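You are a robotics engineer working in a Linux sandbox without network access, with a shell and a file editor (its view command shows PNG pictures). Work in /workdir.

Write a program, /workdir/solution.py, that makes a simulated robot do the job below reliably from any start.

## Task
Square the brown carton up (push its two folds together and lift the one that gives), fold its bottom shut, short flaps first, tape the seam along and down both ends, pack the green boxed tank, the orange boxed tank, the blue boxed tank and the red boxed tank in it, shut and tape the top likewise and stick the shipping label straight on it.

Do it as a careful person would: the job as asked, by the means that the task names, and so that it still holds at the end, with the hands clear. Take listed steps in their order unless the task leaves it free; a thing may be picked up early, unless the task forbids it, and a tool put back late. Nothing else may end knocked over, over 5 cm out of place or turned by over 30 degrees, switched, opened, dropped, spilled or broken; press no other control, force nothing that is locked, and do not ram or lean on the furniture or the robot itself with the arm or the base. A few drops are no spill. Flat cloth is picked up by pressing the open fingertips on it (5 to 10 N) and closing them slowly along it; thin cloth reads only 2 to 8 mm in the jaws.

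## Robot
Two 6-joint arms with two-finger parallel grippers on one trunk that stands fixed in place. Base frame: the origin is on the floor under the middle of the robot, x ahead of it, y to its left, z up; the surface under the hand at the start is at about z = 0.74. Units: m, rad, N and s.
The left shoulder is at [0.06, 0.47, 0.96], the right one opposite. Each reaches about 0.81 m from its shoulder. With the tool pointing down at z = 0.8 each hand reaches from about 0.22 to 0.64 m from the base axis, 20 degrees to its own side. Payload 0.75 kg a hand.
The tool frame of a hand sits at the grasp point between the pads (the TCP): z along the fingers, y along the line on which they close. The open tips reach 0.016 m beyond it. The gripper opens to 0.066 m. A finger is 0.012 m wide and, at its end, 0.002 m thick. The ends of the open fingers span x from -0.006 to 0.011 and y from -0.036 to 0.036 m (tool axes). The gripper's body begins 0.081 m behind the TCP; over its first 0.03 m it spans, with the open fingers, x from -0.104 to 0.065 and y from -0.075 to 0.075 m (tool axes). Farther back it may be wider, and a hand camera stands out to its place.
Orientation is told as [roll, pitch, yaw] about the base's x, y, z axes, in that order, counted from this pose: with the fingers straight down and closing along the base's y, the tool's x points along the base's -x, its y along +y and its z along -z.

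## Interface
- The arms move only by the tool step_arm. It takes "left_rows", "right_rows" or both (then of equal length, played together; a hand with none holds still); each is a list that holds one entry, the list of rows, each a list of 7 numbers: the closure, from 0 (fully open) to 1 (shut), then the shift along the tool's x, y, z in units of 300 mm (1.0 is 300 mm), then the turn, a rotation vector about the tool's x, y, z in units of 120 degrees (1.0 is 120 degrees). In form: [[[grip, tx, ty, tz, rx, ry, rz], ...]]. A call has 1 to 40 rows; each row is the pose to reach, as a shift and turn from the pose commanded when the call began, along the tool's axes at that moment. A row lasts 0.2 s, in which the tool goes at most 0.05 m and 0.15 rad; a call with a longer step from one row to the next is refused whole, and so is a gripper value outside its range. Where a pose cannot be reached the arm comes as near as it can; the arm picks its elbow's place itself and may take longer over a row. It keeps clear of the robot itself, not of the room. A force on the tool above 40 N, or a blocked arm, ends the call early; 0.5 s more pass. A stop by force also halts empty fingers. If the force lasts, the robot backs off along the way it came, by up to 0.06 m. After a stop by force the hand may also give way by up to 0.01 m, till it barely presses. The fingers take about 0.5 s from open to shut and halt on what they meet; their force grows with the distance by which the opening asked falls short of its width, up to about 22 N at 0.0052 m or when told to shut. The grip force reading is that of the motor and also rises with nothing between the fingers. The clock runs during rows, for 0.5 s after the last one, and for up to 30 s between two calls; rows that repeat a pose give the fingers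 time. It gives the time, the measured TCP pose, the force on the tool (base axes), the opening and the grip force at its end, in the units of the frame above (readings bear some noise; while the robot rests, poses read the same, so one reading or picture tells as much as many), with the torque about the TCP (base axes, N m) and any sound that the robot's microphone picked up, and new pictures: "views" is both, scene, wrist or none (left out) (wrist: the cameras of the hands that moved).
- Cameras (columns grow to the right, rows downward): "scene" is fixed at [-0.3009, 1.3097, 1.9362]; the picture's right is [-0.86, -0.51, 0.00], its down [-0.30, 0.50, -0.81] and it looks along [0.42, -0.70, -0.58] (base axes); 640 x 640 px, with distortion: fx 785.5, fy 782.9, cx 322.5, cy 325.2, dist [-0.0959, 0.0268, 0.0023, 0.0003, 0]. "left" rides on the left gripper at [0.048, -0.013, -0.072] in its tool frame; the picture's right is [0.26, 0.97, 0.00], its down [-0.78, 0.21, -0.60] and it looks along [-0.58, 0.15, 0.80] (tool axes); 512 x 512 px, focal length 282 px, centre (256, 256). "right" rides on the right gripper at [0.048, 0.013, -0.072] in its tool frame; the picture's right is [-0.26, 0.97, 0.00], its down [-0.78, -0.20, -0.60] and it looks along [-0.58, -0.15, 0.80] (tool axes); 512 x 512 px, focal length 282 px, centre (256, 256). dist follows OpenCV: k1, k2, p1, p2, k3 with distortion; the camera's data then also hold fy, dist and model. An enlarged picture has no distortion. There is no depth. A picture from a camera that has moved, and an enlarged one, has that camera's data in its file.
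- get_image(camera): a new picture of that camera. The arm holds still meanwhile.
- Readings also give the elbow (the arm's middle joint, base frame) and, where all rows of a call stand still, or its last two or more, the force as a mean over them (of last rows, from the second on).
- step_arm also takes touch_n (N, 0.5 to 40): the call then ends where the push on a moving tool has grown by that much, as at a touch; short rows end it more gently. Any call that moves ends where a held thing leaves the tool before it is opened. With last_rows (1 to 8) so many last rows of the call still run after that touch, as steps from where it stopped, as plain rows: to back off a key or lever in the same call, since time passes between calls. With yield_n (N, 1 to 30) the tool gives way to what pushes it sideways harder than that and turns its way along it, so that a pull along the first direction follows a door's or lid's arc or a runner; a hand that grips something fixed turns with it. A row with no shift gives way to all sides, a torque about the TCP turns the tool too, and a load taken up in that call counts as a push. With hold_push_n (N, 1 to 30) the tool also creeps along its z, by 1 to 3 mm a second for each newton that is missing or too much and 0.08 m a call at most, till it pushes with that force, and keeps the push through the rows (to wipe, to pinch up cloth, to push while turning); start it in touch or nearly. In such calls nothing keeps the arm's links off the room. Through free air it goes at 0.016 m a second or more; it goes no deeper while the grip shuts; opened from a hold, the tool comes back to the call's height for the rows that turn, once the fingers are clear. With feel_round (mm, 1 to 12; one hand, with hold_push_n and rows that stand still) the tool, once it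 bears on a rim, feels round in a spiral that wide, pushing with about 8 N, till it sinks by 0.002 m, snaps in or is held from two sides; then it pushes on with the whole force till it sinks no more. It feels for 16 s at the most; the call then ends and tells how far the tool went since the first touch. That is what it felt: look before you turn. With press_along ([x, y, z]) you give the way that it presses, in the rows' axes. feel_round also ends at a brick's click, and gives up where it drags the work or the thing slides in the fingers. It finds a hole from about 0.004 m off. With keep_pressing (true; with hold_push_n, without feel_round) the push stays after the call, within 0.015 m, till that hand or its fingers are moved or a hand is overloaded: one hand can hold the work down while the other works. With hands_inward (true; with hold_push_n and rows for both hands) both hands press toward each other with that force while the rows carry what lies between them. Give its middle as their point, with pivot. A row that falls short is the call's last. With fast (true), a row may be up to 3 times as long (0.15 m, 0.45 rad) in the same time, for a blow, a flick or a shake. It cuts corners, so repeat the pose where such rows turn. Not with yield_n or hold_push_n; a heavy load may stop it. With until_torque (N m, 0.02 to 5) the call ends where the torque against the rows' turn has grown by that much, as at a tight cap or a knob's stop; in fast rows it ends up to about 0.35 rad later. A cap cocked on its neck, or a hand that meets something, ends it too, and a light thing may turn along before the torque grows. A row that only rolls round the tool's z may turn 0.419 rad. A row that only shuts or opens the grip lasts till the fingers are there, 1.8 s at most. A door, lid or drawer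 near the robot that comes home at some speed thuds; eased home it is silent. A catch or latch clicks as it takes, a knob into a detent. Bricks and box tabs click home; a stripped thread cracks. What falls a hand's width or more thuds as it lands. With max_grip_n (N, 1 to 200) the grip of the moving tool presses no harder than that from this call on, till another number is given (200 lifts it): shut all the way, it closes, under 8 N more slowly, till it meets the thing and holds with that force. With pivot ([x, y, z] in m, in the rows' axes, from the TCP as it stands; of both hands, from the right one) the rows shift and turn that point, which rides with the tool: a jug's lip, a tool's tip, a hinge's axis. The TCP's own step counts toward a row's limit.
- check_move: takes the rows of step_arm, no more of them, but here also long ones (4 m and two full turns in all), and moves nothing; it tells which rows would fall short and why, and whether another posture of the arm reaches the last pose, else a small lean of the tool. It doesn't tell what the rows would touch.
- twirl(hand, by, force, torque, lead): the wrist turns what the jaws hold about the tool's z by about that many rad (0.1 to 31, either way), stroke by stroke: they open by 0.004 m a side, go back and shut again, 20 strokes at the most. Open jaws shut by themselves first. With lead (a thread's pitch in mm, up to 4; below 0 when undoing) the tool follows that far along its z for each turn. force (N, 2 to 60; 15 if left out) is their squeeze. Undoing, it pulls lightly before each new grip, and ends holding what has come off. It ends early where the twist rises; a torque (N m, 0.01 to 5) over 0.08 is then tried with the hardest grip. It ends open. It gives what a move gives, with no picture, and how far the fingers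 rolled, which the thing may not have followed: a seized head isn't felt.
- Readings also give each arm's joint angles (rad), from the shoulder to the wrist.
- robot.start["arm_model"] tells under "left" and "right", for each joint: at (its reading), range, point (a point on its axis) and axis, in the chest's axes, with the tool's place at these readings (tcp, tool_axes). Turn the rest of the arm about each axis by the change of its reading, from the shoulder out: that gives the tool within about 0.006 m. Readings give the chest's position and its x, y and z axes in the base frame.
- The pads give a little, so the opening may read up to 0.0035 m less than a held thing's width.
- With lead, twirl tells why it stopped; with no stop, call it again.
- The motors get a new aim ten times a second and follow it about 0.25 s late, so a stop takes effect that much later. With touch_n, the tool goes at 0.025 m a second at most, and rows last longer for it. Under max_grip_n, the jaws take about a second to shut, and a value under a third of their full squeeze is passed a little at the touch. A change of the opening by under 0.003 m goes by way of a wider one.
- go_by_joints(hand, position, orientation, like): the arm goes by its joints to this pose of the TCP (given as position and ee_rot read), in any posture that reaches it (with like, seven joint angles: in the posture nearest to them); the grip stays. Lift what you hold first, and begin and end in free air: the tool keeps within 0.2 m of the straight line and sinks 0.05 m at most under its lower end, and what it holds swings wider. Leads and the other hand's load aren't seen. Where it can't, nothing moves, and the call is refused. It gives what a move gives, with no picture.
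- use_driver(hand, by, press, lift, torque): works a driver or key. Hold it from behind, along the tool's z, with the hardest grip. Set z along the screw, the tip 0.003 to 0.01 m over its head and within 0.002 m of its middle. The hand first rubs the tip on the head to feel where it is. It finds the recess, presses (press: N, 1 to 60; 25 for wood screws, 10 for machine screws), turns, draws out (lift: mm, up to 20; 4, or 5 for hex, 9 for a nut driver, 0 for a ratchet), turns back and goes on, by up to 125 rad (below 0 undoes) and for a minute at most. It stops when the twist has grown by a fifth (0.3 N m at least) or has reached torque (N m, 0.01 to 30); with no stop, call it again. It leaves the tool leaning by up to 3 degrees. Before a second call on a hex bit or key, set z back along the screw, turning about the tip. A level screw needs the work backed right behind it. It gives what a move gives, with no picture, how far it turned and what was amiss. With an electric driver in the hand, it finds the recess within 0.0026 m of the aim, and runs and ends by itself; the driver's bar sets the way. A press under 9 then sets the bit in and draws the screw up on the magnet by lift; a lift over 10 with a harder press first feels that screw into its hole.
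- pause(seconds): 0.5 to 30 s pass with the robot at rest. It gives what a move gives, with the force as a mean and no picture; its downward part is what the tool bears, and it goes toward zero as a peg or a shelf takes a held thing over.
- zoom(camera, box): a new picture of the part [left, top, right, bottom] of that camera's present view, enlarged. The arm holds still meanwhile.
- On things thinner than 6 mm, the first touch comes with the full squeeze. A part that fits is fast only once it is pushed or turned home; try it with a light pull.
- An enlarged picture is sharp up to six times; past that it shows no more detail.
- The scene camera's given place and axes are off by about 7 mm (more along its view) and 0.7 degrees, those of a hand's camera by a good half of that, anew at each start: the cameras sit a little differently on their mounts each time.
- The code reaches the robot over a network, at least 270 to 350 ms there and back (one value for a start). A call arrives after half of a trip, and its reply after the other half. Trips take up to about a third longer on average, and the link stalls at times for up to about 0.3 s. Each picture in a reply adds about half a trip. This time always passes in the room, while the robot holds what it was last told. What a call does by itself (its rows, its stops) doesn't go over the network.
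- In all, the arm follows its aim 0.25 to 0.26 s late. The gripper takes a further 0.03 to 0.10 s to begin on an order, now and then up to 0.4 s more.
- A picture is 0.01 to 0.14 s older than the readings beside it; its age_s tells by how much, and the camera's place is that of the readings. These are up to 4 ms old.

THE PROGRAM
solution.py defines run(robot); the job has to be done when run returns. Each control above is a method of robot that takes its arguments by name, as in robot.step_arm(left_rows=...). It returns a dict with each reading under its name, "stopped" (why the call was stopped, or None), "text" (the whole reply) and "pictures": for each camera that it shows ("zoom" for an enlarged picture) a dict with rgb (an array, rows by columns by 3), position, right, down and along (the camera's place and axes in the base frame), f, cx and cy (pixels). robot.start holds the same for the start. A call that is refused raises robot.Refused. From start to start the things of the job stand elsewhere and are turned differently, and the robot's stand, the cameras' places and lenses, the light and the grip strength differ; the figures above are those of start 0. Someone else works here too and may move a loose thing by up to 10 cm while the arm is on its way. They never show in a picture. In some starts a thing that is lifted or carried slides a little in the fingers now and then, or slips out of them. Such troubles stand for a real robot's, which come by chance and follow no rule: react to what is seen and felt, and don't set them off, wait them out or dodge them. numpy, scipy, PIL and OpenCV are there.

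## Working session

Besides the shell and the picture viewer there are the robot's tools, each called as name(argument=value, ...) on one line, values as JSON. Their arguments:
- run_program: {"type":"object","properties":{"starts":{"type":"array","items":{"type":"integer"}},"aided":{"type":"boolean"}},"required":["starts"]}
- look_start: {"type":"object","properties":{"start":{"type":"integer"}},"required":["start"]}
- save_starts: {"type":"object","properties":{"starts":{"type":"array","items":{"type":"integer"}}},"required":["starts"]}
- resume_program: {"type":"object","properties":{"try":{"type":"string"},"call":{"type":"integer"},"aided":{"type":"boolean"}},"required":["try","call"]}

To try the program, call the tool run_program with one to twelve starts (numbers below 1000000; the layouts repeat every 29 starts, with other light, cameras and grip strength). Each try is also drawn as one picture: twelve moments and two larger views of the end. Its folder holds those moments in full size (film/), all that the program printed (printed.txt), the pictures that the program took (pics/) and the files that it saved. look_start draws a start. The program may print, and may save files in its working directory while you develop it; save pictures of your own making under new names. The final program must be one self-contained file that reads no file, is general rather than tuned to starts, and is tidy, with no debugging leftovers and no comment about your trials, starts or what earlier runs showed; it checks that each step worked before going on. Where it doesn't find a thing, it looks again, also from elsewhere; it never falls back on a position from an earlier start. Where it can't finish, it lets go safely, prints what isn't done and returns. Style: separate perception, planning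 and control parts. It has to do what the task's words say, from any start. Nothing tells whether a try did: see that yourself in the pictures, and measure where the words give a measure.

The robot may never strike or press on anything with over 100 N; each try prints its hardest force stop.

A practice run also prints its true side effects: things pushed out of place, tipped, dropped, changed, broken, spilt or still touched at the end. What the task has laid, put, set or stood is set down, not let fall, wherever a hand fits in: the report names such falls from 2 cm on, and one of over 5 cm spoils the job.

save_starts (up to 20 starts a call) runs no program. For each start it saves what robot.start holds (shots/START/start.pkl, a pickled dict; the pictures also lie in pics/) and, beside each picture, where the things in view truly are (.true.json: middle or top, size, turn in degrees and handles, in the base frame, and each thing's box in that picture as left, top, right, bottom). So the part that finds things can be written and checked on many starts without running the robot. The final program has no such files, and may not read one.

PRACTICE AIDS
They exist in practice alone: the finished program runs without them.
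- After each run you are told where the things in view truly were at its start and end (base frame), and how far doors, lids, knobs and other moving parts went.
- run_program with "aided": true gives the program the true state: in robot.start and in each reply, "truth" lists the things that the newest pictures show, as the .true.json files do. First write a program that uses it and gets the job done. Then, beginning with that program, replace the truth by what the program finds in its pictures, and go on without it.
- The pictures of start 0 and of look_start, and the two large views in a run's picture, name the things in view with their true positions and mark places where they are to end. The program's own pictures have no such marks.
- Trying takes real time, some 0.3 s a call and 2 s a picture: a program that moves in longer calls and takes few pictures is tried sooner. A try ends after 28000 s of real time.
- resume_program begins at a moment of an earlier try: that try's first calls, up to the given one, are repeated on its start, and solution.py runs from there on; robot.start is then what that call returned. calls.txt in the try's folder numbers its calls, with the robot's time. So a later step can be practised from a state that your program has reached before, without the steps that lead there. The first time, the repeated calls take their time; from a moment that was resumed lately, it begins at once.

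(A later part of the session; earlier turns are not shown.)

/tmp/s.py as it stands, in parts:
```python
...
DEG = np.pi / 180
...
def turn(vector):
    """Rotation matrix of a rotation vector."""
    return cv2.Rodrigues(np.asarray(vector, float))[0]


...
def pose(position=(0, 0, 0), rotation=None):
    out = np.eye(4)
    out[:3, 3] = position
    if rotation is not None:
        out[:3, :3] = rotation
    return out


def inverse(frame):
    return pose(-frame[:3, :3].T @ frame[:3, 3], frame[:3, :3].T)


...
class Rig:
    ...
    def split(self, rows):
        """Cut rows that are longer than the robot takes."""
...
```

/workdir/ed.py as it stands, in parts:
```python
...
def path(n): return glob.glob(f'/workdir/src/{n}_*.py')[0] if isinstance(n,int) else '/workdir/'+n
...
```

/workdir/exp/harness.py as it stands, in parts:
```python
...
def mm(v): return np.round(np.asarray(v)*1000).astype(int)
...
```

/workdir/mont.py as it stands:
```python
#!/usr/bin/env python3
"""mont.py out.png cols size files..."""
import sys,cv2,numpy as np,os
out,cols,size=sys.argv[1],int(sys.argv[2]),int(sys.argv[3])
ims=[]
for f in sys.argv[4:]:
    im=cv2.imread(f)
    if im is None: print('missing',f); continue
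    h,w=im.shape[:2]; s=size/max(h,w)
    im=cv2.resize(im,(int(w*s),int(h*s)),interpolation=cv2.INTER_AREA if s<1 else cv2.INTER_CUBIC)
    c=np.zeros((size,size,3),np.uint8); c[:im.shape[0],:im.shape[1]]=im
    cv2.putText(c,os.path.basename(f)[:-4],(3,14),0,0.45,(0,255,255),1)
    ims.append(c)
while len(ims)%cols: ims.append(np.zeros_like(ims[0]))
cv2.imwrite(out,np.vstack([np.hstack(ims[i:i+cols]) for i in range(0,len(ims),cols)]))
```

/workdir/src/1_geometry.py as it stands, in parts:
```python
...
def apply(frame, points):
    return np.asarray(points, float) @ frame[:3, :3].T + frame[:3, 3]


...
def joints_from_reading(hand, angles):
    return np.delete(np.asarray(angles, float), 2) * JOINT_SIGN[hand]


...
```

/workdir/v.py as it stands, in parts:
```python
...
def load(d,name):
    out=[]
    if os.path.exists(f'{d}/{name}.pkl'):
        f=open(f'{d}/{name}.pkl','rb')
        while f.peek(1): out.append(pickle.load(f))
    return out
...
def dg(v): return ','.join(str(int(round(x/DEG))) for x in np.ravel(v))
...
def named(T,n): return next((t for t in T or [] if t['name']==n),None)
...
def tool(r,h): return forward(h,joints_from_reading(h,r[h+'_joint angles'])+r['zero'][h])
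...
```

```bash
cd /workdir && cat > /tmp/q1.py <<'E'
import sys; sys.path.insert(0,'/workdir'); 
from v import *
for d in sorted(glob.glob('runs/0[5-7]*')):
    R=[r for r in load(d,'rec') if 'left_width' in r]
    for i,r in enumerate(R):
        if r['stopped'] and 'left the tool' in r['stopped']:
            print(d[5:],r['n'],r['who'][-50:],'|',r['stopped'][:60],'| w',[ (round(x['left_width']*1000,1),round(x['right_width']*1000,1)) for x in R[i-1:i+2]],r.get('heard'))
E
python3 /tmp/q1.py; python3 - <<'E'
import sys; sys.path.insert(0,'/workdir')
from v import *
R=load('runs/069_start101','rec'); print(R[200].keys())
E
```

```text
053_start0 90 stand_up:156 | stopped in row 2 (right hand): the held thing left the tool; | w [(50.6, 40.6), (40.6, 41.0), (40.6, 43.7)] None
053_start1 88 stand_up:156 | stopped in row 2 (right hand): the held thing left the tool; | w [(50.4, 41.4), (40.7, 40.0), (40.7, 40.3)] None
053_start2 85 stand_up:156 | stopped in row 2 (right hand): the held thing left the tool; | w [(50.4, 40.3), (39.6, 40.6), (39.6, 38.2)] None
053_start3 89 stand_up:158 | stopped in row 8 (right hand): the held thing left the tool; | w [(40.4, 41.0), (40.6, 40.2), (41.0, 40.3)] None
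055_start1 80 stand_up:156 | stopped in row 2 (right hand): the held thing left the tool; | w [(50.4, 41.0), (40.7, 40.3), (40.7, 40.7)] None
055_start2 80 stand_up:156 | stopped in row 2 (right hand): the held thing left the tool; | w [(50.4, 40.8), (40.6, 44.6), (40.6, 37.4)] None
055_start6 81 stand_up:156 | stopped in row 2 (right hand): the held thing left the tool; | w [(50.3, 41.1), (40.5, 40.5), (40.5, 40.1)] None
056_start0 82 stand_up:162 | stopped in row 2 (right hand): the held thing left the tool; | w [(50.6, 41.1), (40.6, 40.3), (40.6, 40.3)] None
056_start0 83 stand_up:162 | stopped in row 1 (right hand): the held thing left the tool; | w [(40.6, 40.3), (40.6, 40.3), (40.6, 40.8)] None
056_start4 105 stand_up:162 | stopped in row 2 (right hand): the held thing left the tool; | w [(50.3, 40.9), (40.6, 40.6), (40.6, 40.1)] None
056_start5 81 stand_up:162 | stopped in row 2 (right hand): the held thing left the tool; | w [(50.3, 41.1), (40.7, 42.5), (40.7, 40.3)] None
059_start10 129 stand_up:187 | stopped in row 2 (right hand): the held thing left the tool; | w [(50.4, 40.5), (40.5, 43.2), (40.5, 41.9)] None
059_start10 350 take_tank:462 | stopped in row 4 (left hand): the held thing left the tool;  | w [(49.9, 66.0), (0.0, 66.0), (0.0, 66.0)] None
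059_start10 380 take_tank:462 | stopped in row 4 (left hand): the held thing left the tool;  | w [(49.9, 66.0), (0.0, 66.0), (0.0, 66.0)] None
059_start14 80 stand_up:187 | stopped in row 2 (right hand): the held thing left the tool; | w [(50.5, 41.5), (40.6, 40.5), (40.6, 41.1)] None
059_start15 345 take_tank:462 | stopped in row 4 (left hand): the held thing left the tool;  | w [(49.9, 66.0), (0.0, 66.0), (0.0, 66.0)] None
059_start18 137 stand_up:187 | stopped in row 5 (right hand): the held thing left the tool; | w [(66.0, 60.8), (50.2, 41.3), (51.0, 44.2)] None
059_start18 139 stand_up:187 | stopped in row 2 (right hand): the held thing left the tool; | w [(51.0, 44.2), (40.3, 39.8), (40.3, 40.8)] None
060_start0 80 stand_up:222 | stopped in row 2 (right hand): the held thing left the tool; | w [(50.6, 41.3), (40.6, 40.5), (40.5, 40.6)] None
060_start13 104 stand_up:222 | stopped in row 2 (right hand): the held thing left the tool; | w [(50.6, 41.8), (40.6, 40.6), (40.6, 40.2)] None
060_start16 109 stand_up:222 | stopped in row 2 (right hand): the held thing left the tool; | w [(50.4, 40.7), (40.5, 40.3), (40.5, 40.7)] None
060_start17 80 stand_up:222 | stopped in row 2 (right hand): the held thing left the tool; | w [(50.4, 40.8), (40.5, 40.5), (40.5, 36.6)] None
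060_start18 59 take_tank:502 | stopped in row 4 (left hand): the held thing left the tool;  | w [(49.9, 66.0), (0.0, 66.0), (0.0, 66.0)] None
061_start18 136 stand_up:233 | stopped in row 2 (right hand): the held thing left the tool; | w [(50.4, 40.6), (40.6, 40.0), (40.6, 40.3)] None
061_start34 343 stow_tank:564 | stopped in row 1 (left hand): the held thing left the tool;  | w [(54.2, 66.0), (58.1, 66.0), (58.1, 66.0)] None
061_start36 154 stand_up:233 | stopped in row 2 (right hand): the held thing left the tool; | w [(50.4, 41.4), (40.6, 39.8), (40.6, 40.0)] None
061_start37 112 stand_up:233 | stopped in row 2 (right hand): the held thing left the tool; | w [(50.2, 41.0), (40.4, 40.8), (40.4, 41.2)] None
061_start39 134 stand_up:233 | stopped in row 2 (right hand): the held thing left the tool; | w [(50.3, 40.8), (40.6, 40.6), (40.3, 38.0)] None
061_start40 334 stow_tank:563 | stopped in row 4 (left hand): the held thing left the tool;  | w [(61.1, 65.8), (58.2, 65.8), (58.2, 65.8)] None
062_start42 108 stand_up:240 | stopped in row 2 (right hand): the held thing left the tool; | w [(50.4, 40.8), (40.8, 40.0), (40.8, 40.0)] None
062_start46 106 stand_up:240 | stopped in row 2 (right hand): the held thing left the tool; | w [(50.4, 41.2), (40.6, 40.0), (40.6, 39.8)] None
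062_start46 107 stand_up:240 | stopped in row 1 (right hand): the held thing left the tool; | w [(40.6, 40.0), (40.6, 39.8), (40.6, 40.3)] None
062_start59 80 stand_up:240 | stopped in row 2 (right hand): the held thing left the tool; | w [(50.3, 41.0), (40.6, 39.6), (40.6, 39.6)] None
062_start59 81 stand_up:240 | stopped in row 1 (right hand): the held thing left the tool; | w [(40.6, 39.6), (40.6, 39.6), (40.3, 39.6)] None
062_start60 80 stand_up:240 | stopped in row 2 (right hand): the held thing left the tool; | w [(50.5, 40.9), (40.6, 40.9), (40.6, 33.2)] None
062_start65 80 stand_up:240 | stopped in row 2 (right hand): the held thing left the tool; | w [(50.2, 40.3), (40.5, 40.7), (40.5, 40.7)] None
062_start67 80 stand_up:240 | stopped in row 2 (right hand): the held thing left the tool; | w [(50.3, 40.8), (40.5, 39.8), (40.5, 40.5)] None
062_start69 121 stand_up:240 | stopped in row 2 (right hand): the held thing left the tool; | w [(50.5, 41.6), (40.7, 40.3), (40.7, 40.6)] None
062_start74 135 stand_up:240 | stopped in row 2 (right hand): the held thing left the tool; | w [(50.7, 41.1), (40.5, 40.1), (40.5, 40.8)] None
063_start44 92 stand_up:243 | stopped in row 2 (right hand): the held thing left the tool; | w [(50.4, 40.8), (40.4, 40.4), (40.4, 41.6)] None
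063_start46 306 take_tank:532 | stopped in row 4 (left hand): the held thing left the tool;  | w [(50.1, 66.1), (0.0, 66.1), (0.0, 66.1)] None
063_start62 104 stand_up:243 | stopped in row 2 (right hand): the held thing left the tool; | w [(50.4, 41.6), (40.8, 40.6), (40.8, 41.1)] None
063_start63 80 stand_up:243 | stopped in row 2 (right hand): the held thing left the tool; | w [(50.4, 42.0), (40.8, 39.9), (40.8, 40.2)] None
063_start64 79 stand_up:243 | stopped in row 5 (right hand): the held thing left the tool; | w [(66.0, 60.7), (50.2, 51.8), (50.6, 39.1)] None
063_start64 81 stand_up:243 | stopped in row 2 (right hand): the held thing left the tool; | w [(50.6, 39.1), (40.1, 40.6), (40.1, 40.1)] None
063_start68 128 stand_up:243 | stopped in row 2 (right hand): the held thing left the tool; | w [(50.6, 41.6), (39.8, 40.0), (39.6, 40.2)] None
063_start76 131 stand_up:243 | stopped in row 2 (right hand): the held thing left the tool; | w [(50.3, 40.7), (40.3, 40.7), (40.3, 40.3)] None
064_start63 80 stand_up:244 | stopped in row 2 (right hand): the held thing left the tool; | w [(50.4, 41.4), (40.5, 43.2), (40.5, 33.6)] None
064_start66 80 stand_up:244 | stopped in row 2 (right hand): the held thing left the tool; | w [(50.4, 40.8), (40.4, 40.6), (40.4, 40.0)] None
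064_start68 130 stand_up:244 | stopped in row 2 (right hand): the held thing left the tool; | w [(50.4, 41.4), (39.6, 39.8), (39.6, 40.4)] None
064_start76 137 stand_up:244 | stopped in row 2 (right hand): the held thing left the tool; | w [(50.3, 41.1), (40.3, 40.0), (40.3, 40.0)] None
068_start89 78 stand_up:244 | stopped in row 2 (right hand): the held thing left the tool; | w [(50.3, 40.6), (40.6, 39.8), (40.6, 40.2)] None
068_start89 285 take_tank:538 | stopped in row 4 (left hand): the held thing left the tool;  | w [(49.9, 65.9), (0.0, 65.9), (0.0, 65.9)] None
068_start90 109 stand_up:244 | stopped in row 2 (right hand): the held thing left the tool; | w [(50.6, 41.2), (40.7, 40.5), (40.7, 39.1)] None
068_start91 92 stand_up:244 | stopped in row 2 (right hand): the held thing left the tool; | w [(50.4, 40.9), (40.7, 43.4), (40.7, 40.7)] None
068_start91 93 stand_up:244 | stopped in row 1 (right hand): the held thing left the tool; | w [(40.7, 43.4), (40.7, 40.7), (40.5, 40.5)] None
068_start93 79 stand_up:244 | stopped in row 2 (right hand): the held thing left the tool; | w [(50.3, 41.0), (40.4, 40.3), (40.4, 40.1)] None
068_start94 80 stand_up:244 | stopped in row 2 (right hand): the held thing left the tool; | w [(50.4, 40.7), (40.5, 40.9), (40.5, 38.9)] None
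068_start94 304 take_tank:538 | stopped in row 4 (left hand): the held thing left the tool;  | w [(54.0, 65.9), (0.0, 65.9), (0.0, 65.9)] None
068_start99 91 stand_up:244 | stopped in row 2 (right hand): the held thing left the tool; | w [(50.5, 40.5), (40.5, 40.0), (40.5, 40.5)] None
069_start101 172 run_tape:429 | stopped in row 14 (right hand): the held thing left the tool | w [(66.0, 21.8), (66.0, 0.0), (66.0, 0.0)] thud
069_start102 94 stand_up:244 | stopped in row 2 (right hand): the held thing left the tool; | w [(50.4, 40.8), (40.6, 40.7), (40.6, 40.2)] None
069_start104 79 stand_up:244 | stopped in row 2 (right hand): the held thing left the tool; | w [(50.5, 40.7), (40.7, 39.9), (40.3, 40.3)] None
069_start104 159 take_gun:382 | stopped in row 13 (right hand): the held thing left the tool | w [(66.1, 22.0), (66.1, 0.0), (66.1, 0.0)] None
069_start105 134 stand_up:244 | stopped in row 2 (right hand): the held thing left the tool; | w [(50.3, 40.9), (40.5, 40.6), (40.5, 41.3)] None
069_start92 78 stand_up:244 | stopped in row 2 (right hand): the held thing left the tool; | w [(50.6, 41.6), (39.7, 43.0), (39.7, 38.9)] None
072_start103 456 take_gun:382 | stopped in row 14 (right hand): the held thing left the tool | w [(66.1, 21.7), (66.1, 0.0)] None
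dict_keys(['stopped', 'text', 'time', 'left_position', 'left_ee_rot', 'left_ft_force', 'left_wrist_torque', 'left_width', 'left_grasp_force', 'left_joint angles', 'left_elbow', 'right_position', 'right_ee_rot', 'right_ft_force', 'right_wrist_torque', 'right_width', 'right_grasp_force', 'right_joint angles', 'right_elbow', "right joints allow a turn about the tool's z of", 'chest position', 'chest axes', 'truth', 'n', 'call', 'args', 'wall', 'who', 'zero', 'carton', 'grip'])
```

```bash
cd /workdir && for r in 074_start21 074_start22 076_start121 076_start126; do echo $r; python3 - $r <<'E'
import sys
L=[l.split() for l in open(f'runs/{sys.argv[1]}/calls.txt')]
t=[float(l[1]) for l in L]; d=[0]+[round(b-a,1) for a,b in zip(t,t[1:])]
print(' joints',[(i+1,t[i]) for i,l in enumerate(L) if l[3]=='go_by_joints'])
for i in range(5,len(d)-6):
    if 4.3<d[i]<5.2 and 3.8<d[i+1]<4.3 and 1.3<d[i+2]<1.7: print(' ',i+1,d[i:i+10])
E
done
```

```text
074_start21
 joints [(1, 0.9), (3, 5.2), (67, 151.4), (69, 157.8), (325, 711.6)]
  473 [4.5, 4.1, 1.5, 4.6, 5.1, 6.0, 1.0, 1.3, 1.6, 1.3]
074_start22
 joints [(1, 0.9), (3, 5.2), (65, 149.6), (67, 156.1)]
  189 [5.0, 4.1, 1.4, 4.7, 5.7, 6.0, 1.0, 1.3, 1.4, 1.2]
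  461 [4.4, 4.1, 1.4, 4.6, 5.2, 6.1, 1.0, 1.3, 1.2, 1.3]
076_start121
 joints [(1, 0.9), (3, 5.5), (67, 150.9), (69, 157.2), (87, 191.5), (89, 198.5), (316, 704.0)]
  460 [4.5, 4.2, 1.6, 4.5, 5.9, 5.9, 1.1, 1.3, 1.4, 1.3]
076_start126
 joints [(1, 0.9), (3, 4.4), (135, 262.0), (137, 268.4), (155, 301.2), (157, 308.3)]
  262 [4.9, 4.0, 1.4, 4.5, 6.5, 6.0, 1.1, 1.2, 1.7, 1.3]
  515 [4.5, 4.0, 1.6, 4.5, 6.4, 6.0, 1.1, 1.3, 1.6, 1.5]
```

```bash
cd /workdir && cat mk.py | head -120; cat > /tmp/q2.py <<'E'
import sys; sys.path.insert(0,'/workdir'); 
from v import *
for d in sorted(glob.glob('runs/06[89]*')+glob.glob('runs/07[0-3]*')):
    R=load(d,'rec')
    for r,nx in zip(R,R[1:]): r['truth']=nx.get('truth') if nx['call']=='zoom' else None
    R=[r for r in R if 'left_width' in r]; o=[]
    for i,r in enumerate(R):
        if r['who'].startswith('put_gun_back') and 'right_rows' in r['args'] and not R[i-1]['args'].get('right_rows') and r['right_width']<.03:
            rows=np.array(r['args']['right_rows'][0]); T0=tool(R[i-1],'right'); G=[T0@pose(x[1:4]*.3,turn(x[4:]*120*DEG))@inverse(r['grip']) for x in rows]
            g=np.array([-x[2,:3] for x in G])
            o.append(f"n{r['n']} rows{len(rows)} gy[{g[:,1].min():.2f},{g[:,1].max():.2f}] gz[{g[:,2].min():.2f},{g[:,2].max():.2f}] w{R[i-1]['right_width']*1000:.1f}>{r['right_width']*1000:.1f} F{r['right_grasp_force']:.0f}")
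    print(d[5:],*o,sep=' | ')
E
python3 /tmp/q2.py
```

```text
#!/usr/bin/env python3
"""mk.py final | mk.py LAST [from=RUN:STEP] [shots=regex] [out=file] [extra=file]"""
import sys,glob,pickle,os
os.chdir('/workdir'); kw=dict(a.split('=',1) for a in sys.argv[2:]); F=sorted(glob.glob('src/*.py')); T=[open(f).read() for f in F]; s=''.join(T)
if sys.argv[1]!='final':
    R=None
    if 'from' in kw:
        run,step=kw['from'].split(':'); f=open(glob.glob(f'{run}/marks.pkl' if '/' in run else f'runs/{run}*/marks.pkl')[0],'rb')
        while (m:=pickle.load(f))['step']!=int(step): pass
        if 'at' in kw: m.update(n=int(kw['at']),mid=True)
        R=pickle.dumps(m); print('resume at call',m['n'])
    s+=open('exp/harness.py').read()+f"JOBLINE={''.join(T[:-1]).count(chr(10))}; ENDLINE={s.count(chr(10))}; LAST={sys.argv[1]}; SHOTS={kw.get('shots','')!r}; RESUME={R!r}\n"+(open(kw['extra']).read() if 'extra' in kw else '')
open(kw.get('out','solution.py'),'w').write(s)
068_start88 | n195 rows21 gy[-0.78,-0.09] gz[-0.69,0.05] w21.9>21.9 F31 | n444 rows21 gy[-0.69,-0.11] gz[-0.75,0.04] w21.9>21.6 F31
068_start89 | n197 rows22 gy[-0.83,-0.04] gz[-0.74,0.18] w21.8>21.8 F33 | n497 rows28 gy[-0.77,-0.03] gz[-0.72,0.16] w21.8>21.8 F33 | n562 rows20 gy[-0.73,-0.04] gz[-0.70,0.03] w21.8>21.8 F32
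068_start90 | n228 rows21 gy[-0.78,-0.05] gz[-0.79,0.00] w23.2>21.9 F21 | n478 rows18 gy[-0.74,-0.05] gz[-0.71,0.00] w22.5>21.9 F21
068_start91 | n216 rows24 gy[-0.63,0.08] gz[-0.80,0.18] w22.0>21.8 F25 | n467 rows20 gy[-0.75,-0.02] gz[-0.76,0.05] w22.0>21.8 F25
068_start93 | n198 rows17 gy[-0.47,-0.21] gz[-0.25,-0.00] w21.8>21.8 F33 | n452 rows18 gy[-0.74,-0.12] gz[-0.68,0.00] w21.8>21.7 F33
068_start94 | n212 rows20 gy[-0.57,-0.07] gz[-0.57,0.12] w22.5>22.1 F24 | n486 rows19 gy[-0.74,-0.03] gz[-0.74,-0.01] w22.3>21.8 F24
068_start96 | n194 rows18 gy[-0.67,-0.11] gz[-0.59,0.06] w21.6>21.6 F28 | n446 rows22 gy[-0.76,-0.00] gz[-0.86,0.04] w21.6>21.6 F29
068_start98 | n212 rows20 gy[-0.69,-0.04] gz[-0.68,0.07] w21.9>21.9 F33 | n465 rows20 gy[-0.76,-0.01] gz[-0.76,0.10] w21.9>21.9 F33
068_start99 | n210 rows21 gy[-0.74,-0.05] gz[-0.70,0.05] w21.9>21.9 F28 | n483 rows18 gy[-0.75,-0.07] gz[-0.67,0.02] w21.9>21.9 F28
069_start100 | n225 rows23 gy[-0.82,0.02] gz[-0.81,0.16] w21.8>21.7 F33 | n476 rows22 gy[-0.72,0.02] gz[-0.75,0.18] w21.9>21.7 F34
069_start101
069_start102 | n211 rows18 gy[-0.47,-0.19] gz[-0.28,-0.02] w22.4>22.1 F24 | n466 rows20 gy[-0.75,-0.04] gz[-0.73,0.05] w22.7>21.8 F25
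069_start103 | n241 rows18 gy[-0.49,-0.16] gz[-0.43,0.04] w22.6>22.3 F20 | n503 rows19 gy[-0.73,-0.12] gz[-0.65,0.04] w22.3>21.7 F19 | n578 rows18 gy[-0.70,-0.12] gz[-0.65,0.04] w22.3>21.7 F20 | n660 rows18 gy[-0.70,-0.13] gz[-0.65,0.04] w22.3>21.7 F20 | n730 rows19 gy[-0.70,-0.11] gz[-0.67,0.04] w22.3>21.7 F20
069_start104 | n228 rows17 gy[-0.56,-0.20] gz[-0.45,0.05] w21.7>21.7 F33 | n480 rows18 gy[-0.75,-0.14] gz[-0.63,0.05] w22.0>22.0 F33
069_start105 | n253 rows37 gy[-0.91,0.17] gz[-0.93,0.34] w21.7>21.7 F33 | n504 rows25 gy[-0.71,0.17] gz[-0.85,0.00] w21.9>21.7 F33
069_start92 | n197 rows18 gy[-0.45,-0.02] gz[-0.46,0.04] w21.8>21.8 F24 | n442 rows22 gy[-0.74,-0.04] gz[-0.72,0.04] w21.8>21.6 F26
069_start95 | n194 rows23 gy[-0.65,0.06] gz[-0.79,0.12] w21.8>21.8 F27 | n444 rows20 gy[-0.75,-0.08] gz[-0.69,0.03] w21.8>21.8 F27
069_start97 | n252 rows24 gy[-0.73,0.12] gz[-0.87,0.11] w22.4>21.6 F26 | n508 rows23 gy[-0.77,0.12] gz[-0.84,0.13] w22.1>21.6 F26
070_start103 | n494 rows18 gy[-0.74,-0.12] gz[-0.66,0.04] w22.6>21.7 F20
071_start103 | n495 rows19 gy[-0.74,-0.12] gz[-0.66,0.04] w22.9>21.7 F20
072_start103
073_start103 | n496 rows18 gy[-0.74,-0.11] gz[-0.66,0.03] w22.3>22.0 F20
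```

```bash
cd /workdir && cat exp/harness.py | cut -c1-260; cat > /tmp/q3.py <<'E'
import sys; sys.path.insert(0,'/workdir'); 
from v import *
for d in sys.argv[1:]:
    R=load('runs/'+d,'rec'); print('#',d)
    for r,nx in zip(R,R[1:]): r['truth']=nx.get('truth') if nx['call'] in('zoom','get_image') else None
    R=[r for r in R if 'left_width' in r]
    for i,r in enumerate(R[:-1]):
        if r['right_width']<.03 and r['right_width']>.015 and re.match('take_gun|seen_grip|run_tape|put_gun',r['who']) and 'right_rows' in r['args'] and R[i+1]['who']!=r['who']:
            rows=np.array(r['args']['right_rows'][0]); T0=tool(R[i-1],'right'); G=[T0@pose(x[1:4]*.3,turn(x[4:]*120*DEG))@inverse(r['grip']) for x in rows]
            g=np.array([-x[2,:3] for x in G]); t=named(r['truth'],'red tape gun'); F=tool(r,'right')@inverse(r['grip'])
            print(r['n'],r['who'],len(rows),'q',dg(joints_from_reading('right',r['right_joint angles'])),'tcp',mm(tool(r,'right')[:3,3]),f"gy[{g[:,1].min():.2f},{g[:,1].max():.2f}] gz[{g[:,2].min():.2f},{g[:,2].max():.2f}] w{r['right_width']*1000:.1f}",*(['C',mm(apply(inverse(F),t['centre'])),'H',mm(apply(inverse(F),t['handles'][0]))] if t else []))
E
python3 /tmp/q3.py 069_start105; grep -n "JOINT_LOW\|JOINT_HIGH" src/1_geometry.py | head -3; awk '/^def postures/,/^def within_reach/' src/1_geometry.py | head -70
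```

```text
# ---------------- development harness ----------------
import pickle,time,traceback,sys
np.set_printoptions(precision=4,suppress=True,linewidth=200)
LOG=open('log.txt','w'); META=open('meta.pkl','wb'); MARKS=open('marks.pkl','wb'); SEEN=open('seen.pkl','wb'); CAMS=open('cams.pkl','wb')
def log(*a): print(re.sub(' +',' ',' '.join(map(str,a))).replace('[ ','['),file=LOG,flush=True)
def mm(v): return np.round(np.asarray(v)*1000).astype(int)
def caller():
    f=sys._getframe(1)
    while f and not(JOBLINE<f.f_lineno<ENDLINE and f.f_code.co_name not in('travel','look','park','roll','lead','press','<listcomp>')): f=f.f_back
    return f'{f.f_code.co_name}:{f.f_lineno-JOBLINE}' if f else '?'
class Rec:
    def __init__(s,robot,n=0): s._r=robot; s.start=robot.start; s.Refused=robot.Refused; s.n=n; s.f=open('rec.pkl','wb'); s.bench=None; s.last=robot.start; s.busy=False
    def __getattr__(s,name):
        def call(**k):
            s.n+=1; r=s.last=getattr(s._r,name)(**k); who=caller()
            d={a:b for a,b in r.items() if a!='pictures'}; d.update(n=s.n,call=name,args=k,wall=time.time(),who=who,zero={h:a.zero for h,a in s.bench.rig.arms.items()},carton=s.bench.places.get('carton'),grip=s.bench.rig['right'].grip)
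            pickle.dump(d,s.f); s.f.flush()
            if name=='step_arm' and SHOTS and re.match(SHOTS,who) and 'LOCAL' not in globals():
                im=s.zoom(camera='scene',box=[235,225,475,465])['pictures']['zoom']['rgb']; pickle.dump(dict(n=s.n-1,who=who,rgb=cv2.resize(im,(400,400),interpolation=cv2.INTER_AREA)),CAMS); CAMS.flush()
            return r
        return call
_picture=Rig.picture
def picture(s,h):
    p=_picture(s,h); a=s[h]; p.n=s.robot.n
    pickle.dump(dict(n=p.n,who=caller(),h=h,reading=a.reading,width=a.width,beside=p.beside,truth=s.robot.last.get('truth'),f=p.focal,cx=p.centre[0]+.5,cy=p.centre[1]+.5,png=cv2.imencode('.png',p.raw)[1],cal=dict(zero=a.zero,mount=a.mount,gain=a.gain)),META); 
Rig.picture=picture
_let_go=let_go
def let_go(b): e=sys.exc_info()[1]; log('SETBACK',b.rig.robot.n,str(e)[:70],*[f'{f.name}:{f.lineno-JOBLINE}' for f in traceback.extract_tb(e.__traceback__) if JOBLINE<f.lineno<ENDLINE][1:]); _let_go(b)
_pressing=Arm.pressing; FELT=open('felt.txt','w')
def pressing(s,d):
    r=_pressing(s,d); print(caller().split(':')[-1],f'{r[0]:.1f}',*mm((apply(s.goal,s.point)-apply(s.tool,s.point))@d),sep=',',file=FELT,flush=True); return r
Arm.pressing=pressing
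_locate=locate
def locate(model,near,pictures,*a,**k):
    s=_locate(model,near,pictures,*a,**k)
    pickle.dump(dict(who=caller(),ns=[p.n for p in pictures],name=model.__qualname__.split('.')[0],parts=model(s.form),near=near,frame=s.frame,form=s.form,support=s.support,count=s.count,args={a:b for a,b in k.items() if a!='context'}),SEEN); SEEN.flush(); ret
def run(robot):
    st=pickle.loads(RESUME) if RESUME else None
    rec=Rec(robot,st['n'] if st else 0); bench=rec.bench=Bench(rec); first=0
    if st:
        first=st['step']; vars(bench).update(st['bench'])
        for h,a in bench.rig.arms.items():
            vars(a).update(st['arms'][h])
            if st.get('mid'): a.read(robot.start); a.aim=a.q; a.unsure=True; a.command=forward(h,a.reading)
    for k in range(first,LAST+2):
        m=dict(n=rec.n,step=k,bench={a:b for a,b in vars(bench).items() if a!='rig'},arms={h:vars(a) for h,a in bench.rig.arms.items()})
        if 'LOCAL' in globals(): m['sim']=robot.save()
        pickle.dump(m,MARKS); MARKS.flush(); log('STEP',k,'call',rec.n,*['edge',mm(bench.edge)]*(k==1))
        if k>LAST or k>=len(STEPS): break
        try: STEPS[k][1](bench)
        except Exception as e:
            tb=e.__traceback__
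            while tb.tb_next: tb=tb.tb_next
            V=tb.tb_frame.f_locals
            if 'after' in V: log('q',(V['q']/DEG).round(),(V['after']/DEG).round(),mm(V['spare']))
            log('FAIL',rec.n,repr(e)[:200],*[f'{f.name}:{f.lineno-JOBLINE*(f.lineno>JOBLINE)}' for f in traceback.extract_tb(e.__traceback__)[1:]]); break
# 069_start105
212 take_gun:376 1 q 11,19,141,-138,17,-28 tcp 414,-448,769 gy[0.00,0.00] gz[0.86,0.86] w21.7
213 take_gun:382 26 q -8,20,90,54,85,-121 tcp 513,-370,1015 gy[-0.24,0.02] gz[-1.00,-0.02] w21.7
216 seen_grip:401 7 q 11,17,67,45,60,-37 tcp 592,-245,1161 gy[-0.12,0.30] gz[-0.08,0.03] w21.7
220 run_tape:429 23 q 1,44,68,72,69,-49 tcp 649,-295,956 gy[0.39,0.82] gz[-0.05,-0.03] w21.7
227 run_tape:432 2 q 3,37,71,71,69,-43 tcp 628,-273,1007 gy[0.81,0.81] gz[-0.04,-0.04] w21.7
228 run_tape:433 24 q 35,3,91,9,31,-23 tcp 497,-147,1127 gy[-0.13,0.77] gz[-0.04,-0.01] w21.7
232 run_tape:434 5 q 54,2,94,-32,30,18 tcp 420,-72,1124 gy[-0.22,-0.22] gz[0.01,0.03] w21.7
243 run_tape:441 10 q 89,27,68,-72,66,40 tcp 251,91,1096 gy[-0.63,-0.44] gz[-0.00,0.02] w21.7
244 run_tape:443 14 q 98,56,40,-86,83,22 tcp 181,158,1007 gy[-0.94,-0.70] gz[0.02,0.04] w21.7
248 run_tape:444 2 q 97,58,46,-87,81,27 tcp 190,154,962 gy[-0.95,-0.95] gz[-0.02,-0.02] w21.7
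249 run_tape:445 19 q 78,14,90,-61,39,59 tcp 287,52,1066 gy[-0.91,-0.17] gz[-0.04,0.00] w21.7
250 run_tape:446 16 q 94,41,51,-66,69,45 tcp 186,154,1048 gy[-0.49,-0.20] gz[-0.00,0.02] w21.7
253 put_gun_back:388 37 q -8,20,90,54,84,-120 tcp 515,-370,1014 gy[-0.91,0.17] gz[-0.93,0.34] w21.7
254 put_gun_back:389 26 q 13,20,140,-124,19,-42 tcp 417,-449,772 gy[-0.28,0.07] gz[-1.00,-0.09] w21.7
255 put_gun_back:391 1 q 13,19,140,-124,19,-42 tcp 417,-450,772 gy[-0.07,-0.07] gz[0.86,0.86] w21.7
462 take_gun:376 1 q 12,21,138,-120,17,-41 tcp 423,-453,766 gy[-0.01,-0.01] gz[0.86,0.86] w22.1
463 take_gun:382 24 q -8,22,86,54,86,-120 tcp 525,-375,1017 gy[-0.26,0.01] gz[-1.00,-0.00] w21.7
466 seen_grip:401 7 q 11,19,80,54,53,-53 tcp 593,-246,1082 gy[-0.12,0.30] gz[-0.04,0.03] w21.7
470 run_tape:429 23 q 0,55,60,71,72,-52 tcp 660,-298,887 gy[0.38,0.82] gz[-0.07,-0.02] w21.7
477 run_tape:432 1 q 3,45,69,72,71,-48 tcp 633,-268,942 gy[0.81,0.81] gz[-0.05,-0.05] w22.1
478 run_tape:433 25 q 35,6,99,17,23,-32 tcp 498,-146,1061 gy[-0.12,0.78] gz[-0.06,-0.04] w21.7
484 run_tape:434 5 q 53,5,104,-43,20,29 tcp 421,-74,1051 gy[-0.21,-0.20] gz[-0.04,-0.04] w21.7
494 run_tape:441 10 q 89,29,78,-77,61,52 tcp 245,88,1023 gy[-0.62,-0.43] gz[-0.02,0.00] w21.7
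495 run_tape:443 15 q 99,61,44,-87,82,31 tcp 173,157,932 gy[-0.94,-0.69] gz[-0.00,0.03] w21.7
499 run_tape:444 2 q 97,59,54,-86,78,40 tcp 192,143,903 gy[-0.92,-0.92] gz[-0.03,-0.03] w22.1
500 run_tape:445 18 q 77,17,98,-74,33,75 tcp 289,46,993 gy[-0.87,-0.19] gz[-0.06,-0.01] w22.1
501 run_tape:446 16 q 95,42,61,-70,64,56 tcp 179,151,980 gy[-0.50,-0.21] gz[-0.03,-0.01] w21.9
504 put_gun_back:388 25 q -8,20,90,55,84,-120 tcp 515,-370,1015 gy[-0.71,0.17] gz[-0.85,0.00] w21.7
505 put_gun_back:389 26 q 13,20,140,-124,19,-42 tcp 416,-450,770 gy[-0.28,0.07] gz[-1.00,-0.09] w21.7
506 put_gun_back:391 1 q 13,20,140,-123,19,-43 tcp 415,-450,770 gy[-0.07,-0.07] gz[0.86,0.86] w21.7
130:JOINT_LOW = np.array([-3.054, -1.815, 0.2, -3.054, -1.832, -3.054])
131:JOINT_HIGH = np.array([3.054, 1.221, 3.106, 3.054, 2.199, 3.054])
192:    return min((q - JOINT_LOW).min(), (JOINT_HIGH - q).min())
def postures(hand, tool):
    """Both wrist postures for a tool pose, and the reach that is left over (below 0: too far)."""
    wrist = tool[:3, 3] - HAND_LENGTH * tool[:3, 2] - SHOULDER[hand]
    distance = np.linalg.norm(wrist)
    bend = np.arccos(np.clip((distance ** 2 - UPPER_ARM ** 2 - FOREARM ** 2) / (2 * UPPER_ARM * FOREARM), -1, 1))
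    lean = np.arctan2(np.hypot(wrist[0], wrist[1]), wrist[2])
    lean -= np.arctan2(FOREARM * np.sin(bend), UPPER_ARM + FOREARM * np.cos(bend))
    arm = [np.arctan2(wrist[1], wrist[0]), lean - ELBOW_BEND, bend + ELBOW_BEND]
    r = (turn(EZ * arm[0]) @ turn(EY * (arm[1] + arm[2]))).T @ tool[:3, :3]
    roll, pitch, spin = np.arctan2(r[1, 2], r[0, 2]), np.arccos(np.clip(r[2, 2], -1, 1)), np.arctan2(r[2, 1], -r[2, 0])
    both = [np.array(arm + [roll, pitch, spin]), np.array(arm + [wrap(roll + np.pi), -pitch, wrap(spin + np.pi)])]
    return both, UPPER_ARM + FOREARM - distance


def nearest_posture(hand, tool, near):
    """Joint angles for a tool pose that continue from `near`; they may lie out of range."""
    both, spare = postures(hand, tool)
    both = [near + wrap(q - near) for q in both]
    return min(both, key=lambda q: np.abs(q - near).sum()), spare


def joint_room(q):
    return min((q - JOINT_LOW).min(), (JOINT_HIGH - q).min())


def follow(hand, q, tools):
    """Joint angles along a path of tool poses from q on, and the least room (rad) that they leave."""
    trail, room = [], np.inf
    for a, b in zip(tools[:1] + tools, tools):
        count = int(max(np.divide(apart(a, b), (0.04, 0.2)))) + 1
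        for k in range(count):
            after, spare = nearest_posture(hand, blend(a, b, (k + 1) / count), q)
            room = min(room, joint_room(after), 10 * spare, 0.9 - np.abs(after - q).max())
            q = after
            trail.append(q)
    return trail, room


TOOL_DOWN = np.diag([-1.0, 1.0, -1.0])


def rotation_to_reading(rotation):
    return Rotation.from_matrix(rotation @ TOOL_DOWN).as_euler("xyz").tolist()
```

```bash
cd /workdir && python3 - <<'E'
import sys; sys.path.insert(0,'/workdir')
from v import *
R=load('runs/069_start101','rec')
for r in R:
    if 163<=r['n']<=173 and 'left_width' in r: print(r['n'],r['who'],r['time'],r['right_width'],r['right_grasp_force'],(r['stopped'] or '')[:200])
# in-hand pose of the gun from truth in left pictures
for d in sorted(glob.glob('runs/06[89]*')+glob.glob('runs/07[0-3]*')):
    R=load(d,'rec'); o=[]; last=None
    for r in R:
        if 'left_width' in r: last=r
        if r['call']=='get_image' and r['who'].startswith('seen_grip') and (t:=named(r.get('truth'),'red tape gun')):
            F=tool(last,'right')@inverse(r['grip']); o.append(f"{r['n']} C{mm(apply(inverse(F),t['centre']))} H{mm(apply(inverse(F),t['handles'][0]))}")
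    if o: print(d[5:],*o,sep=' | ')
E
grep -n "PARKED" src/*.py | head -3; awk '/^def work_spot/,/^$/' src/5_plans.py; awk '/^def within_reach/,/^$/' src/*.py; awk '/^def clearance/,/^$/' src/*.py;  awk '/^def comfort/,/^$/' src/*.py; grep -n -A6 "^EXTENTS" src/2_things.py; sed -n 21,23p src/2_things.py
```

```text
163 take_gun:375 369.1 0.055 0.1 
164 take_gun:376 370.4 0.0218 32.9 
165 take_gun:382 376.3 0.0218 33.2 
166 find:69 377.5 0.0218 32.5 
168 seen_grip:401 380.5 0.0218 32.9 
169 seen_grip:404 383.0 0.0218 33.0 
171 run_tape:428 385.1 0.0218 33.0 
172 run_tape:429 388.7 0.0 24.6 stopped in row 14 (right hand): the held thing left the tool; the commanded pose is now the measured one
173 let_go:145 391.0 0.0 24.9 
068_start88 | 161 C-3,-10,-3 H-96,-28,-4 | 408 C-4,-11,-4 H-99,-27,-4
068_start89 | 163 C-5,-5,7 H-99,-22,5 | 430 C-6,-4,6 H-100,-22,5 | 526 C-5,-5,6 H-98,-22,9
068_start90 | 194 C-5,-3,-4 H-99,-20,2 | 440 C-5,-3,1 H-98,-20,8
068_start91 | 179 C-7,4,2 H-101,-13,4 | 428 C-7,3,1 H-101,-14,4
068_start93 | 164 C-8,1,-2 H-101,-17,0 | 415 C-6,2,-5 H-99,-17,6
068_start94 | 177 C-5,2,3 H-98,-15,8 | 449 C-7,2,-2 H-101,-15,8
068_start96 | 161 C-4,-4,5 H-97,-23,7 | 409 C-1,-5,-5 H-94,-23,0
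068_start98 | 177 C-5,1,-6 H-99,-17,-5 | 429 C-5,1,-6 H-98,-16,1
068_start99 | 176 C-7,-1,6 H-100,-16,6 | 448 C-7,0,5 H-101,-17,10
069_start100 | 188 C-6,0,4 H-99,-18,5 | 442 C-5,-1,5 H-98,-18,4
069_start101 | 170 C-6,-4,-4 H-99,-22,-4
069_start102 | 177 C-7,-5,-6 H-101,-23,-1 | 430 C-6,-3,-5 H-99,-21,-2
069_start103 | 200 C-6,0,-3 H-100,-17,8 | 459 C-8,-1,-3 H-101,-17,7 | 532 C-4,1,-4 H-98,-17,6 | 618 C-5,0,-4 H-98,-16,9 | 686 C2,0,-2 H-92,-17,7
069_start104 | 194 C-5,-5,-3 H-99,-22,-3 | 443 C-5,-5,-2 H-97,-22,2
069_start105 | 218 C-6,-1,10 H-100,-19,12 | 468 C-1,-1,11 H-93,-18,17
069_start92 | 163 C-5,-5,3 H-98,-22,11 | 407 C-6,-4,1 H-99,-22,8
069_start95 | 159 C-9,4,-9 H-102,-14,-2 | 410 C-7,3,-7 H-100,-14,2
069_start97 | 218 C-2,-4,0 H-96,-21,8 | 470 C-5,-4,1 H-98,-21,4
070_start103 | 460 C-8,1,-3 H-100,-17,8
071_start103 | 461 C-7,0,-8 H-101,-17,-2
073_start103 | 458 C-6,0,-4 H-99,-17,9
src/5_plans.py:13:PARKED = {hand: forward(hand, np.array([10 * side, -20, 100, 0, 90, 0]) * DEG) for hand, side in SIDE.items()}
src/7_job.py:50:        self.travel({hand: PARKED[hand] for hand in hands})
def work_spot(edge, gun):
    """Where both hands reach all flaps, with the carton well on the table and clear of the lying gun."""
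    return np.clip(edge + 0.08, 0.408, 0.423), np.clip(gun[1, 3] + 0.232, -0.065, -0.03), 137

def within_reach(hand, tool, point=TIP, way=None):
    """A tool pose that is swung round a point of it, toward the shoulder or a given way, if the arm is too short."""
    place = apply(tool, point)
    way = way or np.sign(np.cross(tool[:3, 2], place - SHOULDER[hand])[2])
    for swing in range(12):
        swung = about(place, way * swing * DEG * EZ) @ tool
        (q, _), spare = postures(hand, swung)
        if spare > 0.014 and joint_room(q) > 0.09:
            break
    return swung

def clearance(hand, tools, opening, blocks, beside=NO_SPHERES):
    qs = [postures(hand, tool)[0][0] for tool in tools]
    return gaps_to(*arm_spheres(hand, qs, hand_spheres(hand, opening)), blocks, beside).min()

def comfort(hand, tools):
    """How far (rad) a path stays from the joints' ends, from full stretch and from a straight wrist."""
    trail, room = follow(hand, postures(hand, tools[0])[0][0], list(tools))
    return min(room, min(q[4] for q in trail) - 0.1)

19:EXTENTS = {"gun": [((-0.04, -0.065, -0.03), (0.155, 0.063, 0.028)), ((-0.155, -0.03, -0.03), (-0.03, -0.007, 0.015))],
20-           "label": [((-0.057, -0.06, -0.075), (0.086, 0.06, 0.002))], **dict.fromkeys(TANK_PAINTS, [(-TANK / 2, TANK / 2)])}
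21-GUN_SPHERES = np.array([[0.031, 0.009, 0, 0.06], [0.137, -0.043, 0, 0.032], [0.095, -0.025, 0, 0.035],
22-                        [-0.09, -0.018, 0, 0.02], [-0.135, -0.018, 0, 0.02]])
23-TANK_SPHERES = np.array([[x, 0, 0, 0.037] for x in (-0.038, 0, 0.038)])
24-LABEL_SPHERES = np.array([[-0.025, 0, 0, 0.045], [0.025, 0, -0.015, 0.05]])
25-LOADS = {  # covering spheres, mass, centre of mass and working point of what a hand may hold
GUN_SPHERES = np.array([[0.031, 0.009, 0, 0.06], [0.137, -0.043, 0, 0.032], [0.095, -0.025, 0, 0.035],
                        [-0.09, -0.018, 0, 0.02], [-0.135, -0.018, 0, 0.02]])
TANK_SPHERES = np.array([[x, 0, 0, 0.037] for x in (-0.038, 0, 0.038)])
```

```bash
cd /workdir; A=runs/077_start117/pics; B=runs/077_start124/pics; C=runs/069_start101/pics; ls $C/*.png | xargs -n1 basename | tail -26 | tr '\n' ' '; ./mont.py /tmp/m.png 4 330 $A/248_right.png $A/250_right.png $A/255_right.png $A/257_right.png $(ls $C/*right.png | tail -7) $B/528_right.png; awk '/^class Sighting/,/^def untaped_spots/' src/3_perception.py | awk '/^def fit/,0' | head -150
```

```text
217_left.png 218_right.png 229_left.png 230_right.png 233_right.png 235_right.png 237_right.png 239_right.png 241_right.png 244_right.png 250_left.png 251_right.png 254_right.png 256_right.png 258_right.png 261_right.png 263_right.png 265_right.png 271_left.png 272_right.png 275_right.png 278_right.png 280_right.png 282_right.png 284_right.png 286_right.png def fit(model, frame, form, spread, pictures, reaches=(14, 9, 5, 3, 2)):
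    """Move and form a model till its outline lies on the edges of its paints.

    spread: how unsure the guess is, for shifts and turns in its own frame and then for its form.
    """
    free = np.flatnonzero(spread)
    scale = np.diag(np.asarray(spread, float))[free]

    def state(x):
        change = x @ scale
        return frame @ pose(change[:3], turn(change[3:6])), form + change[6:]

    def placed(x):
        where, shape = state(x)
        return [(paint, apply(where, corners)) for paint, corners in model(shape)]

    x, prior = np.zeros(len(free)), np.eye(len(free))
    for reach in reaches:
        parts = placed(x)
        corners = np.array([np.vstack([part for _, part in placed(x + 1e-3 * nudge)]) for nudge in np.vstack([0 * x, prior])])
        slopes, offsets, visible = np.zeros((0, len(x))), np.zeros(0), 0
        for picture in pictures:
            paints, shares, normals = outline(parts, picture)
            pixels = picture.project(shares @ corners)
            moves = 1e3 * ((pixels[1:] - pixels[0]) * normals).sum(axis=2).T
            for paint in np.unique(paints):
                own = paints == paint
                offset, found, clear = picture.edges(paint, pixels[0, own], normals[own], reach)
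                slopes, offsets = np.vstack([slopes, moves[own][found]]), np.r_[offsets, offset[found]]
                visible += (found | clear).sum()
        step = 0 * x
        for width in reach * np.array([2, 1, 0.5, 0.3, 0.3]):
            weights = 1 / (1 + ((offsets - slopes @ step) / width) ** 2) / (0.5 + reach / 4) ** 2
            information = slopes.T * weights @ slopes
            step = np.linalg.solve(information + prior, slopes.T @ (weights * offsets) - x)
        x = x + step
    count = int((np.abs(offsets - slopes @ step) < 1.8).sum())
    back = np.linalg.pinv(scale)
    return Sighting(*state(x), count / max(visible, 1), count, back @ information @ back.T)


def probes(parts, paint):
    """Points on the parts of a paint, and a ring of points round their top."""
    own = [corners[::1 + 2 * (len(corners) // 24)] for name, corners in parts if name == paint]
    inside = [part.mean(axis=0) + share * (part - part.mean(axis=0)) for part in own for share in (0.45, 0.85)]
    low, high = np.vstack(own).min(axis=0), np.vstack(own).max(axis=0)
    ring = [(low + share * (high - low)) * along + beyond * (1 - along - EZ) + high * EZ
            for share in (0.1, 0.5, 0.9) for along in (EX, EY) for beyond in (low - 0.01, high + 0.01)]
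    return np.unique(np.vstack(inside).round(3), axis=0)[::1 + len(own) // 4], np.array(ring)


def search(parts, near, radius, swing, pictures):
    """Level frames, shifted and turned from `near` by so much at most, in which the parts best cover their paints."""
    steps, yaws = np.arange(-radius, radius + 1e-6, 0.01), yaw_of(near) + np.linspace(-swing, swing, 15)
    places = near[:3, 3] + np.array(np.meshgrid(steps, steps, [0])).reshape(3, -1).T
    merits = np.zeros((len(yaws), len(places)))
    for paint in {name for name, _ in parts}:
        for picture in pictures:
            mask = cv2.blur(cv2.morphologyEx(picture.paint(paint), cv2.MORPH_CLOSE, np.ones((7, 7))), (7, 7))
            evidence = (mask - 0.4) * picture.clear
            for points, weight in zip(probes(parts, paint), (1, -0.6)):
                for merit, yaw in zip(merits, yaws):
                    merit += weight * sample(evidence, picture.project(places[:, None] + points @ turn(yaw * EZ).T)).mean(axis=1)
    while merits.max() > -np.inf:
        turned, placed = np.unravel_index(merits.argmax(), merits.shape)
        yield pose(places[placed], turn(yaws[turned] * EZ))
        merits[max(turned - 1, 0):turned + 2, np.linalg.norm(places - places[placed], axis=1) < 0.025] = -np.inf


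def locate(model, near, pictures, form=(), unsure=(), radius=0.13, swing=0.6, context=None):
    """The best sighting of a level thing round where it is expected; `context` is a fuller model to search with."""
    form, spread = np.array(form, float), np.r_[0.01, 0.01, 0, 0, 0, 0.1, unsure]
    best = fit(model, near, form, spread, pictures)
    starts = search((context or model)(form), near, radius, swing, pictures)
    for _ in range(8):
        if best.support > 0.75 and best.good:
            break
        best = max(best, fit(model, next(starts), form, spread, pictures), key=lambda seen: seen.count * seen.support)
    return best


def table_edge(pictures):
    """How far ahead of the robot the table begins."""
    xs = np.arange(0.2, 0.45, 0.005)
    points = np.stack(np.meshgrid(xs, np.linspace(-0.4, 0.3, 30), [TABLE], indexing="ij"), axis=-1)[:, :, 0]
    balance = sum(sample(np.sign(picture.hsv[2] - 110) * picture.clear * (1 - picture.paint("card")), picture.project(points)).sum(axis=1)
                  for picture in pictures)
    return xs[np.cumsum(balance).argmin()]


def shows_inside(paint, carton, pictures):
    """Whether a tank's paint is seen on the floor of the open carton."""
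    floor = apply(carton, np.array([(x, y, 0) for x in np.linspace(-0.06, 0.06, 13) for y in np.linspace(-0.11, 0.11, 23)]))
    return any(sample(picture.paint(paint), picture.project(floor)).mean() > 0.06 for picture in pictures)


def untaped_spots(top, pictures):
```

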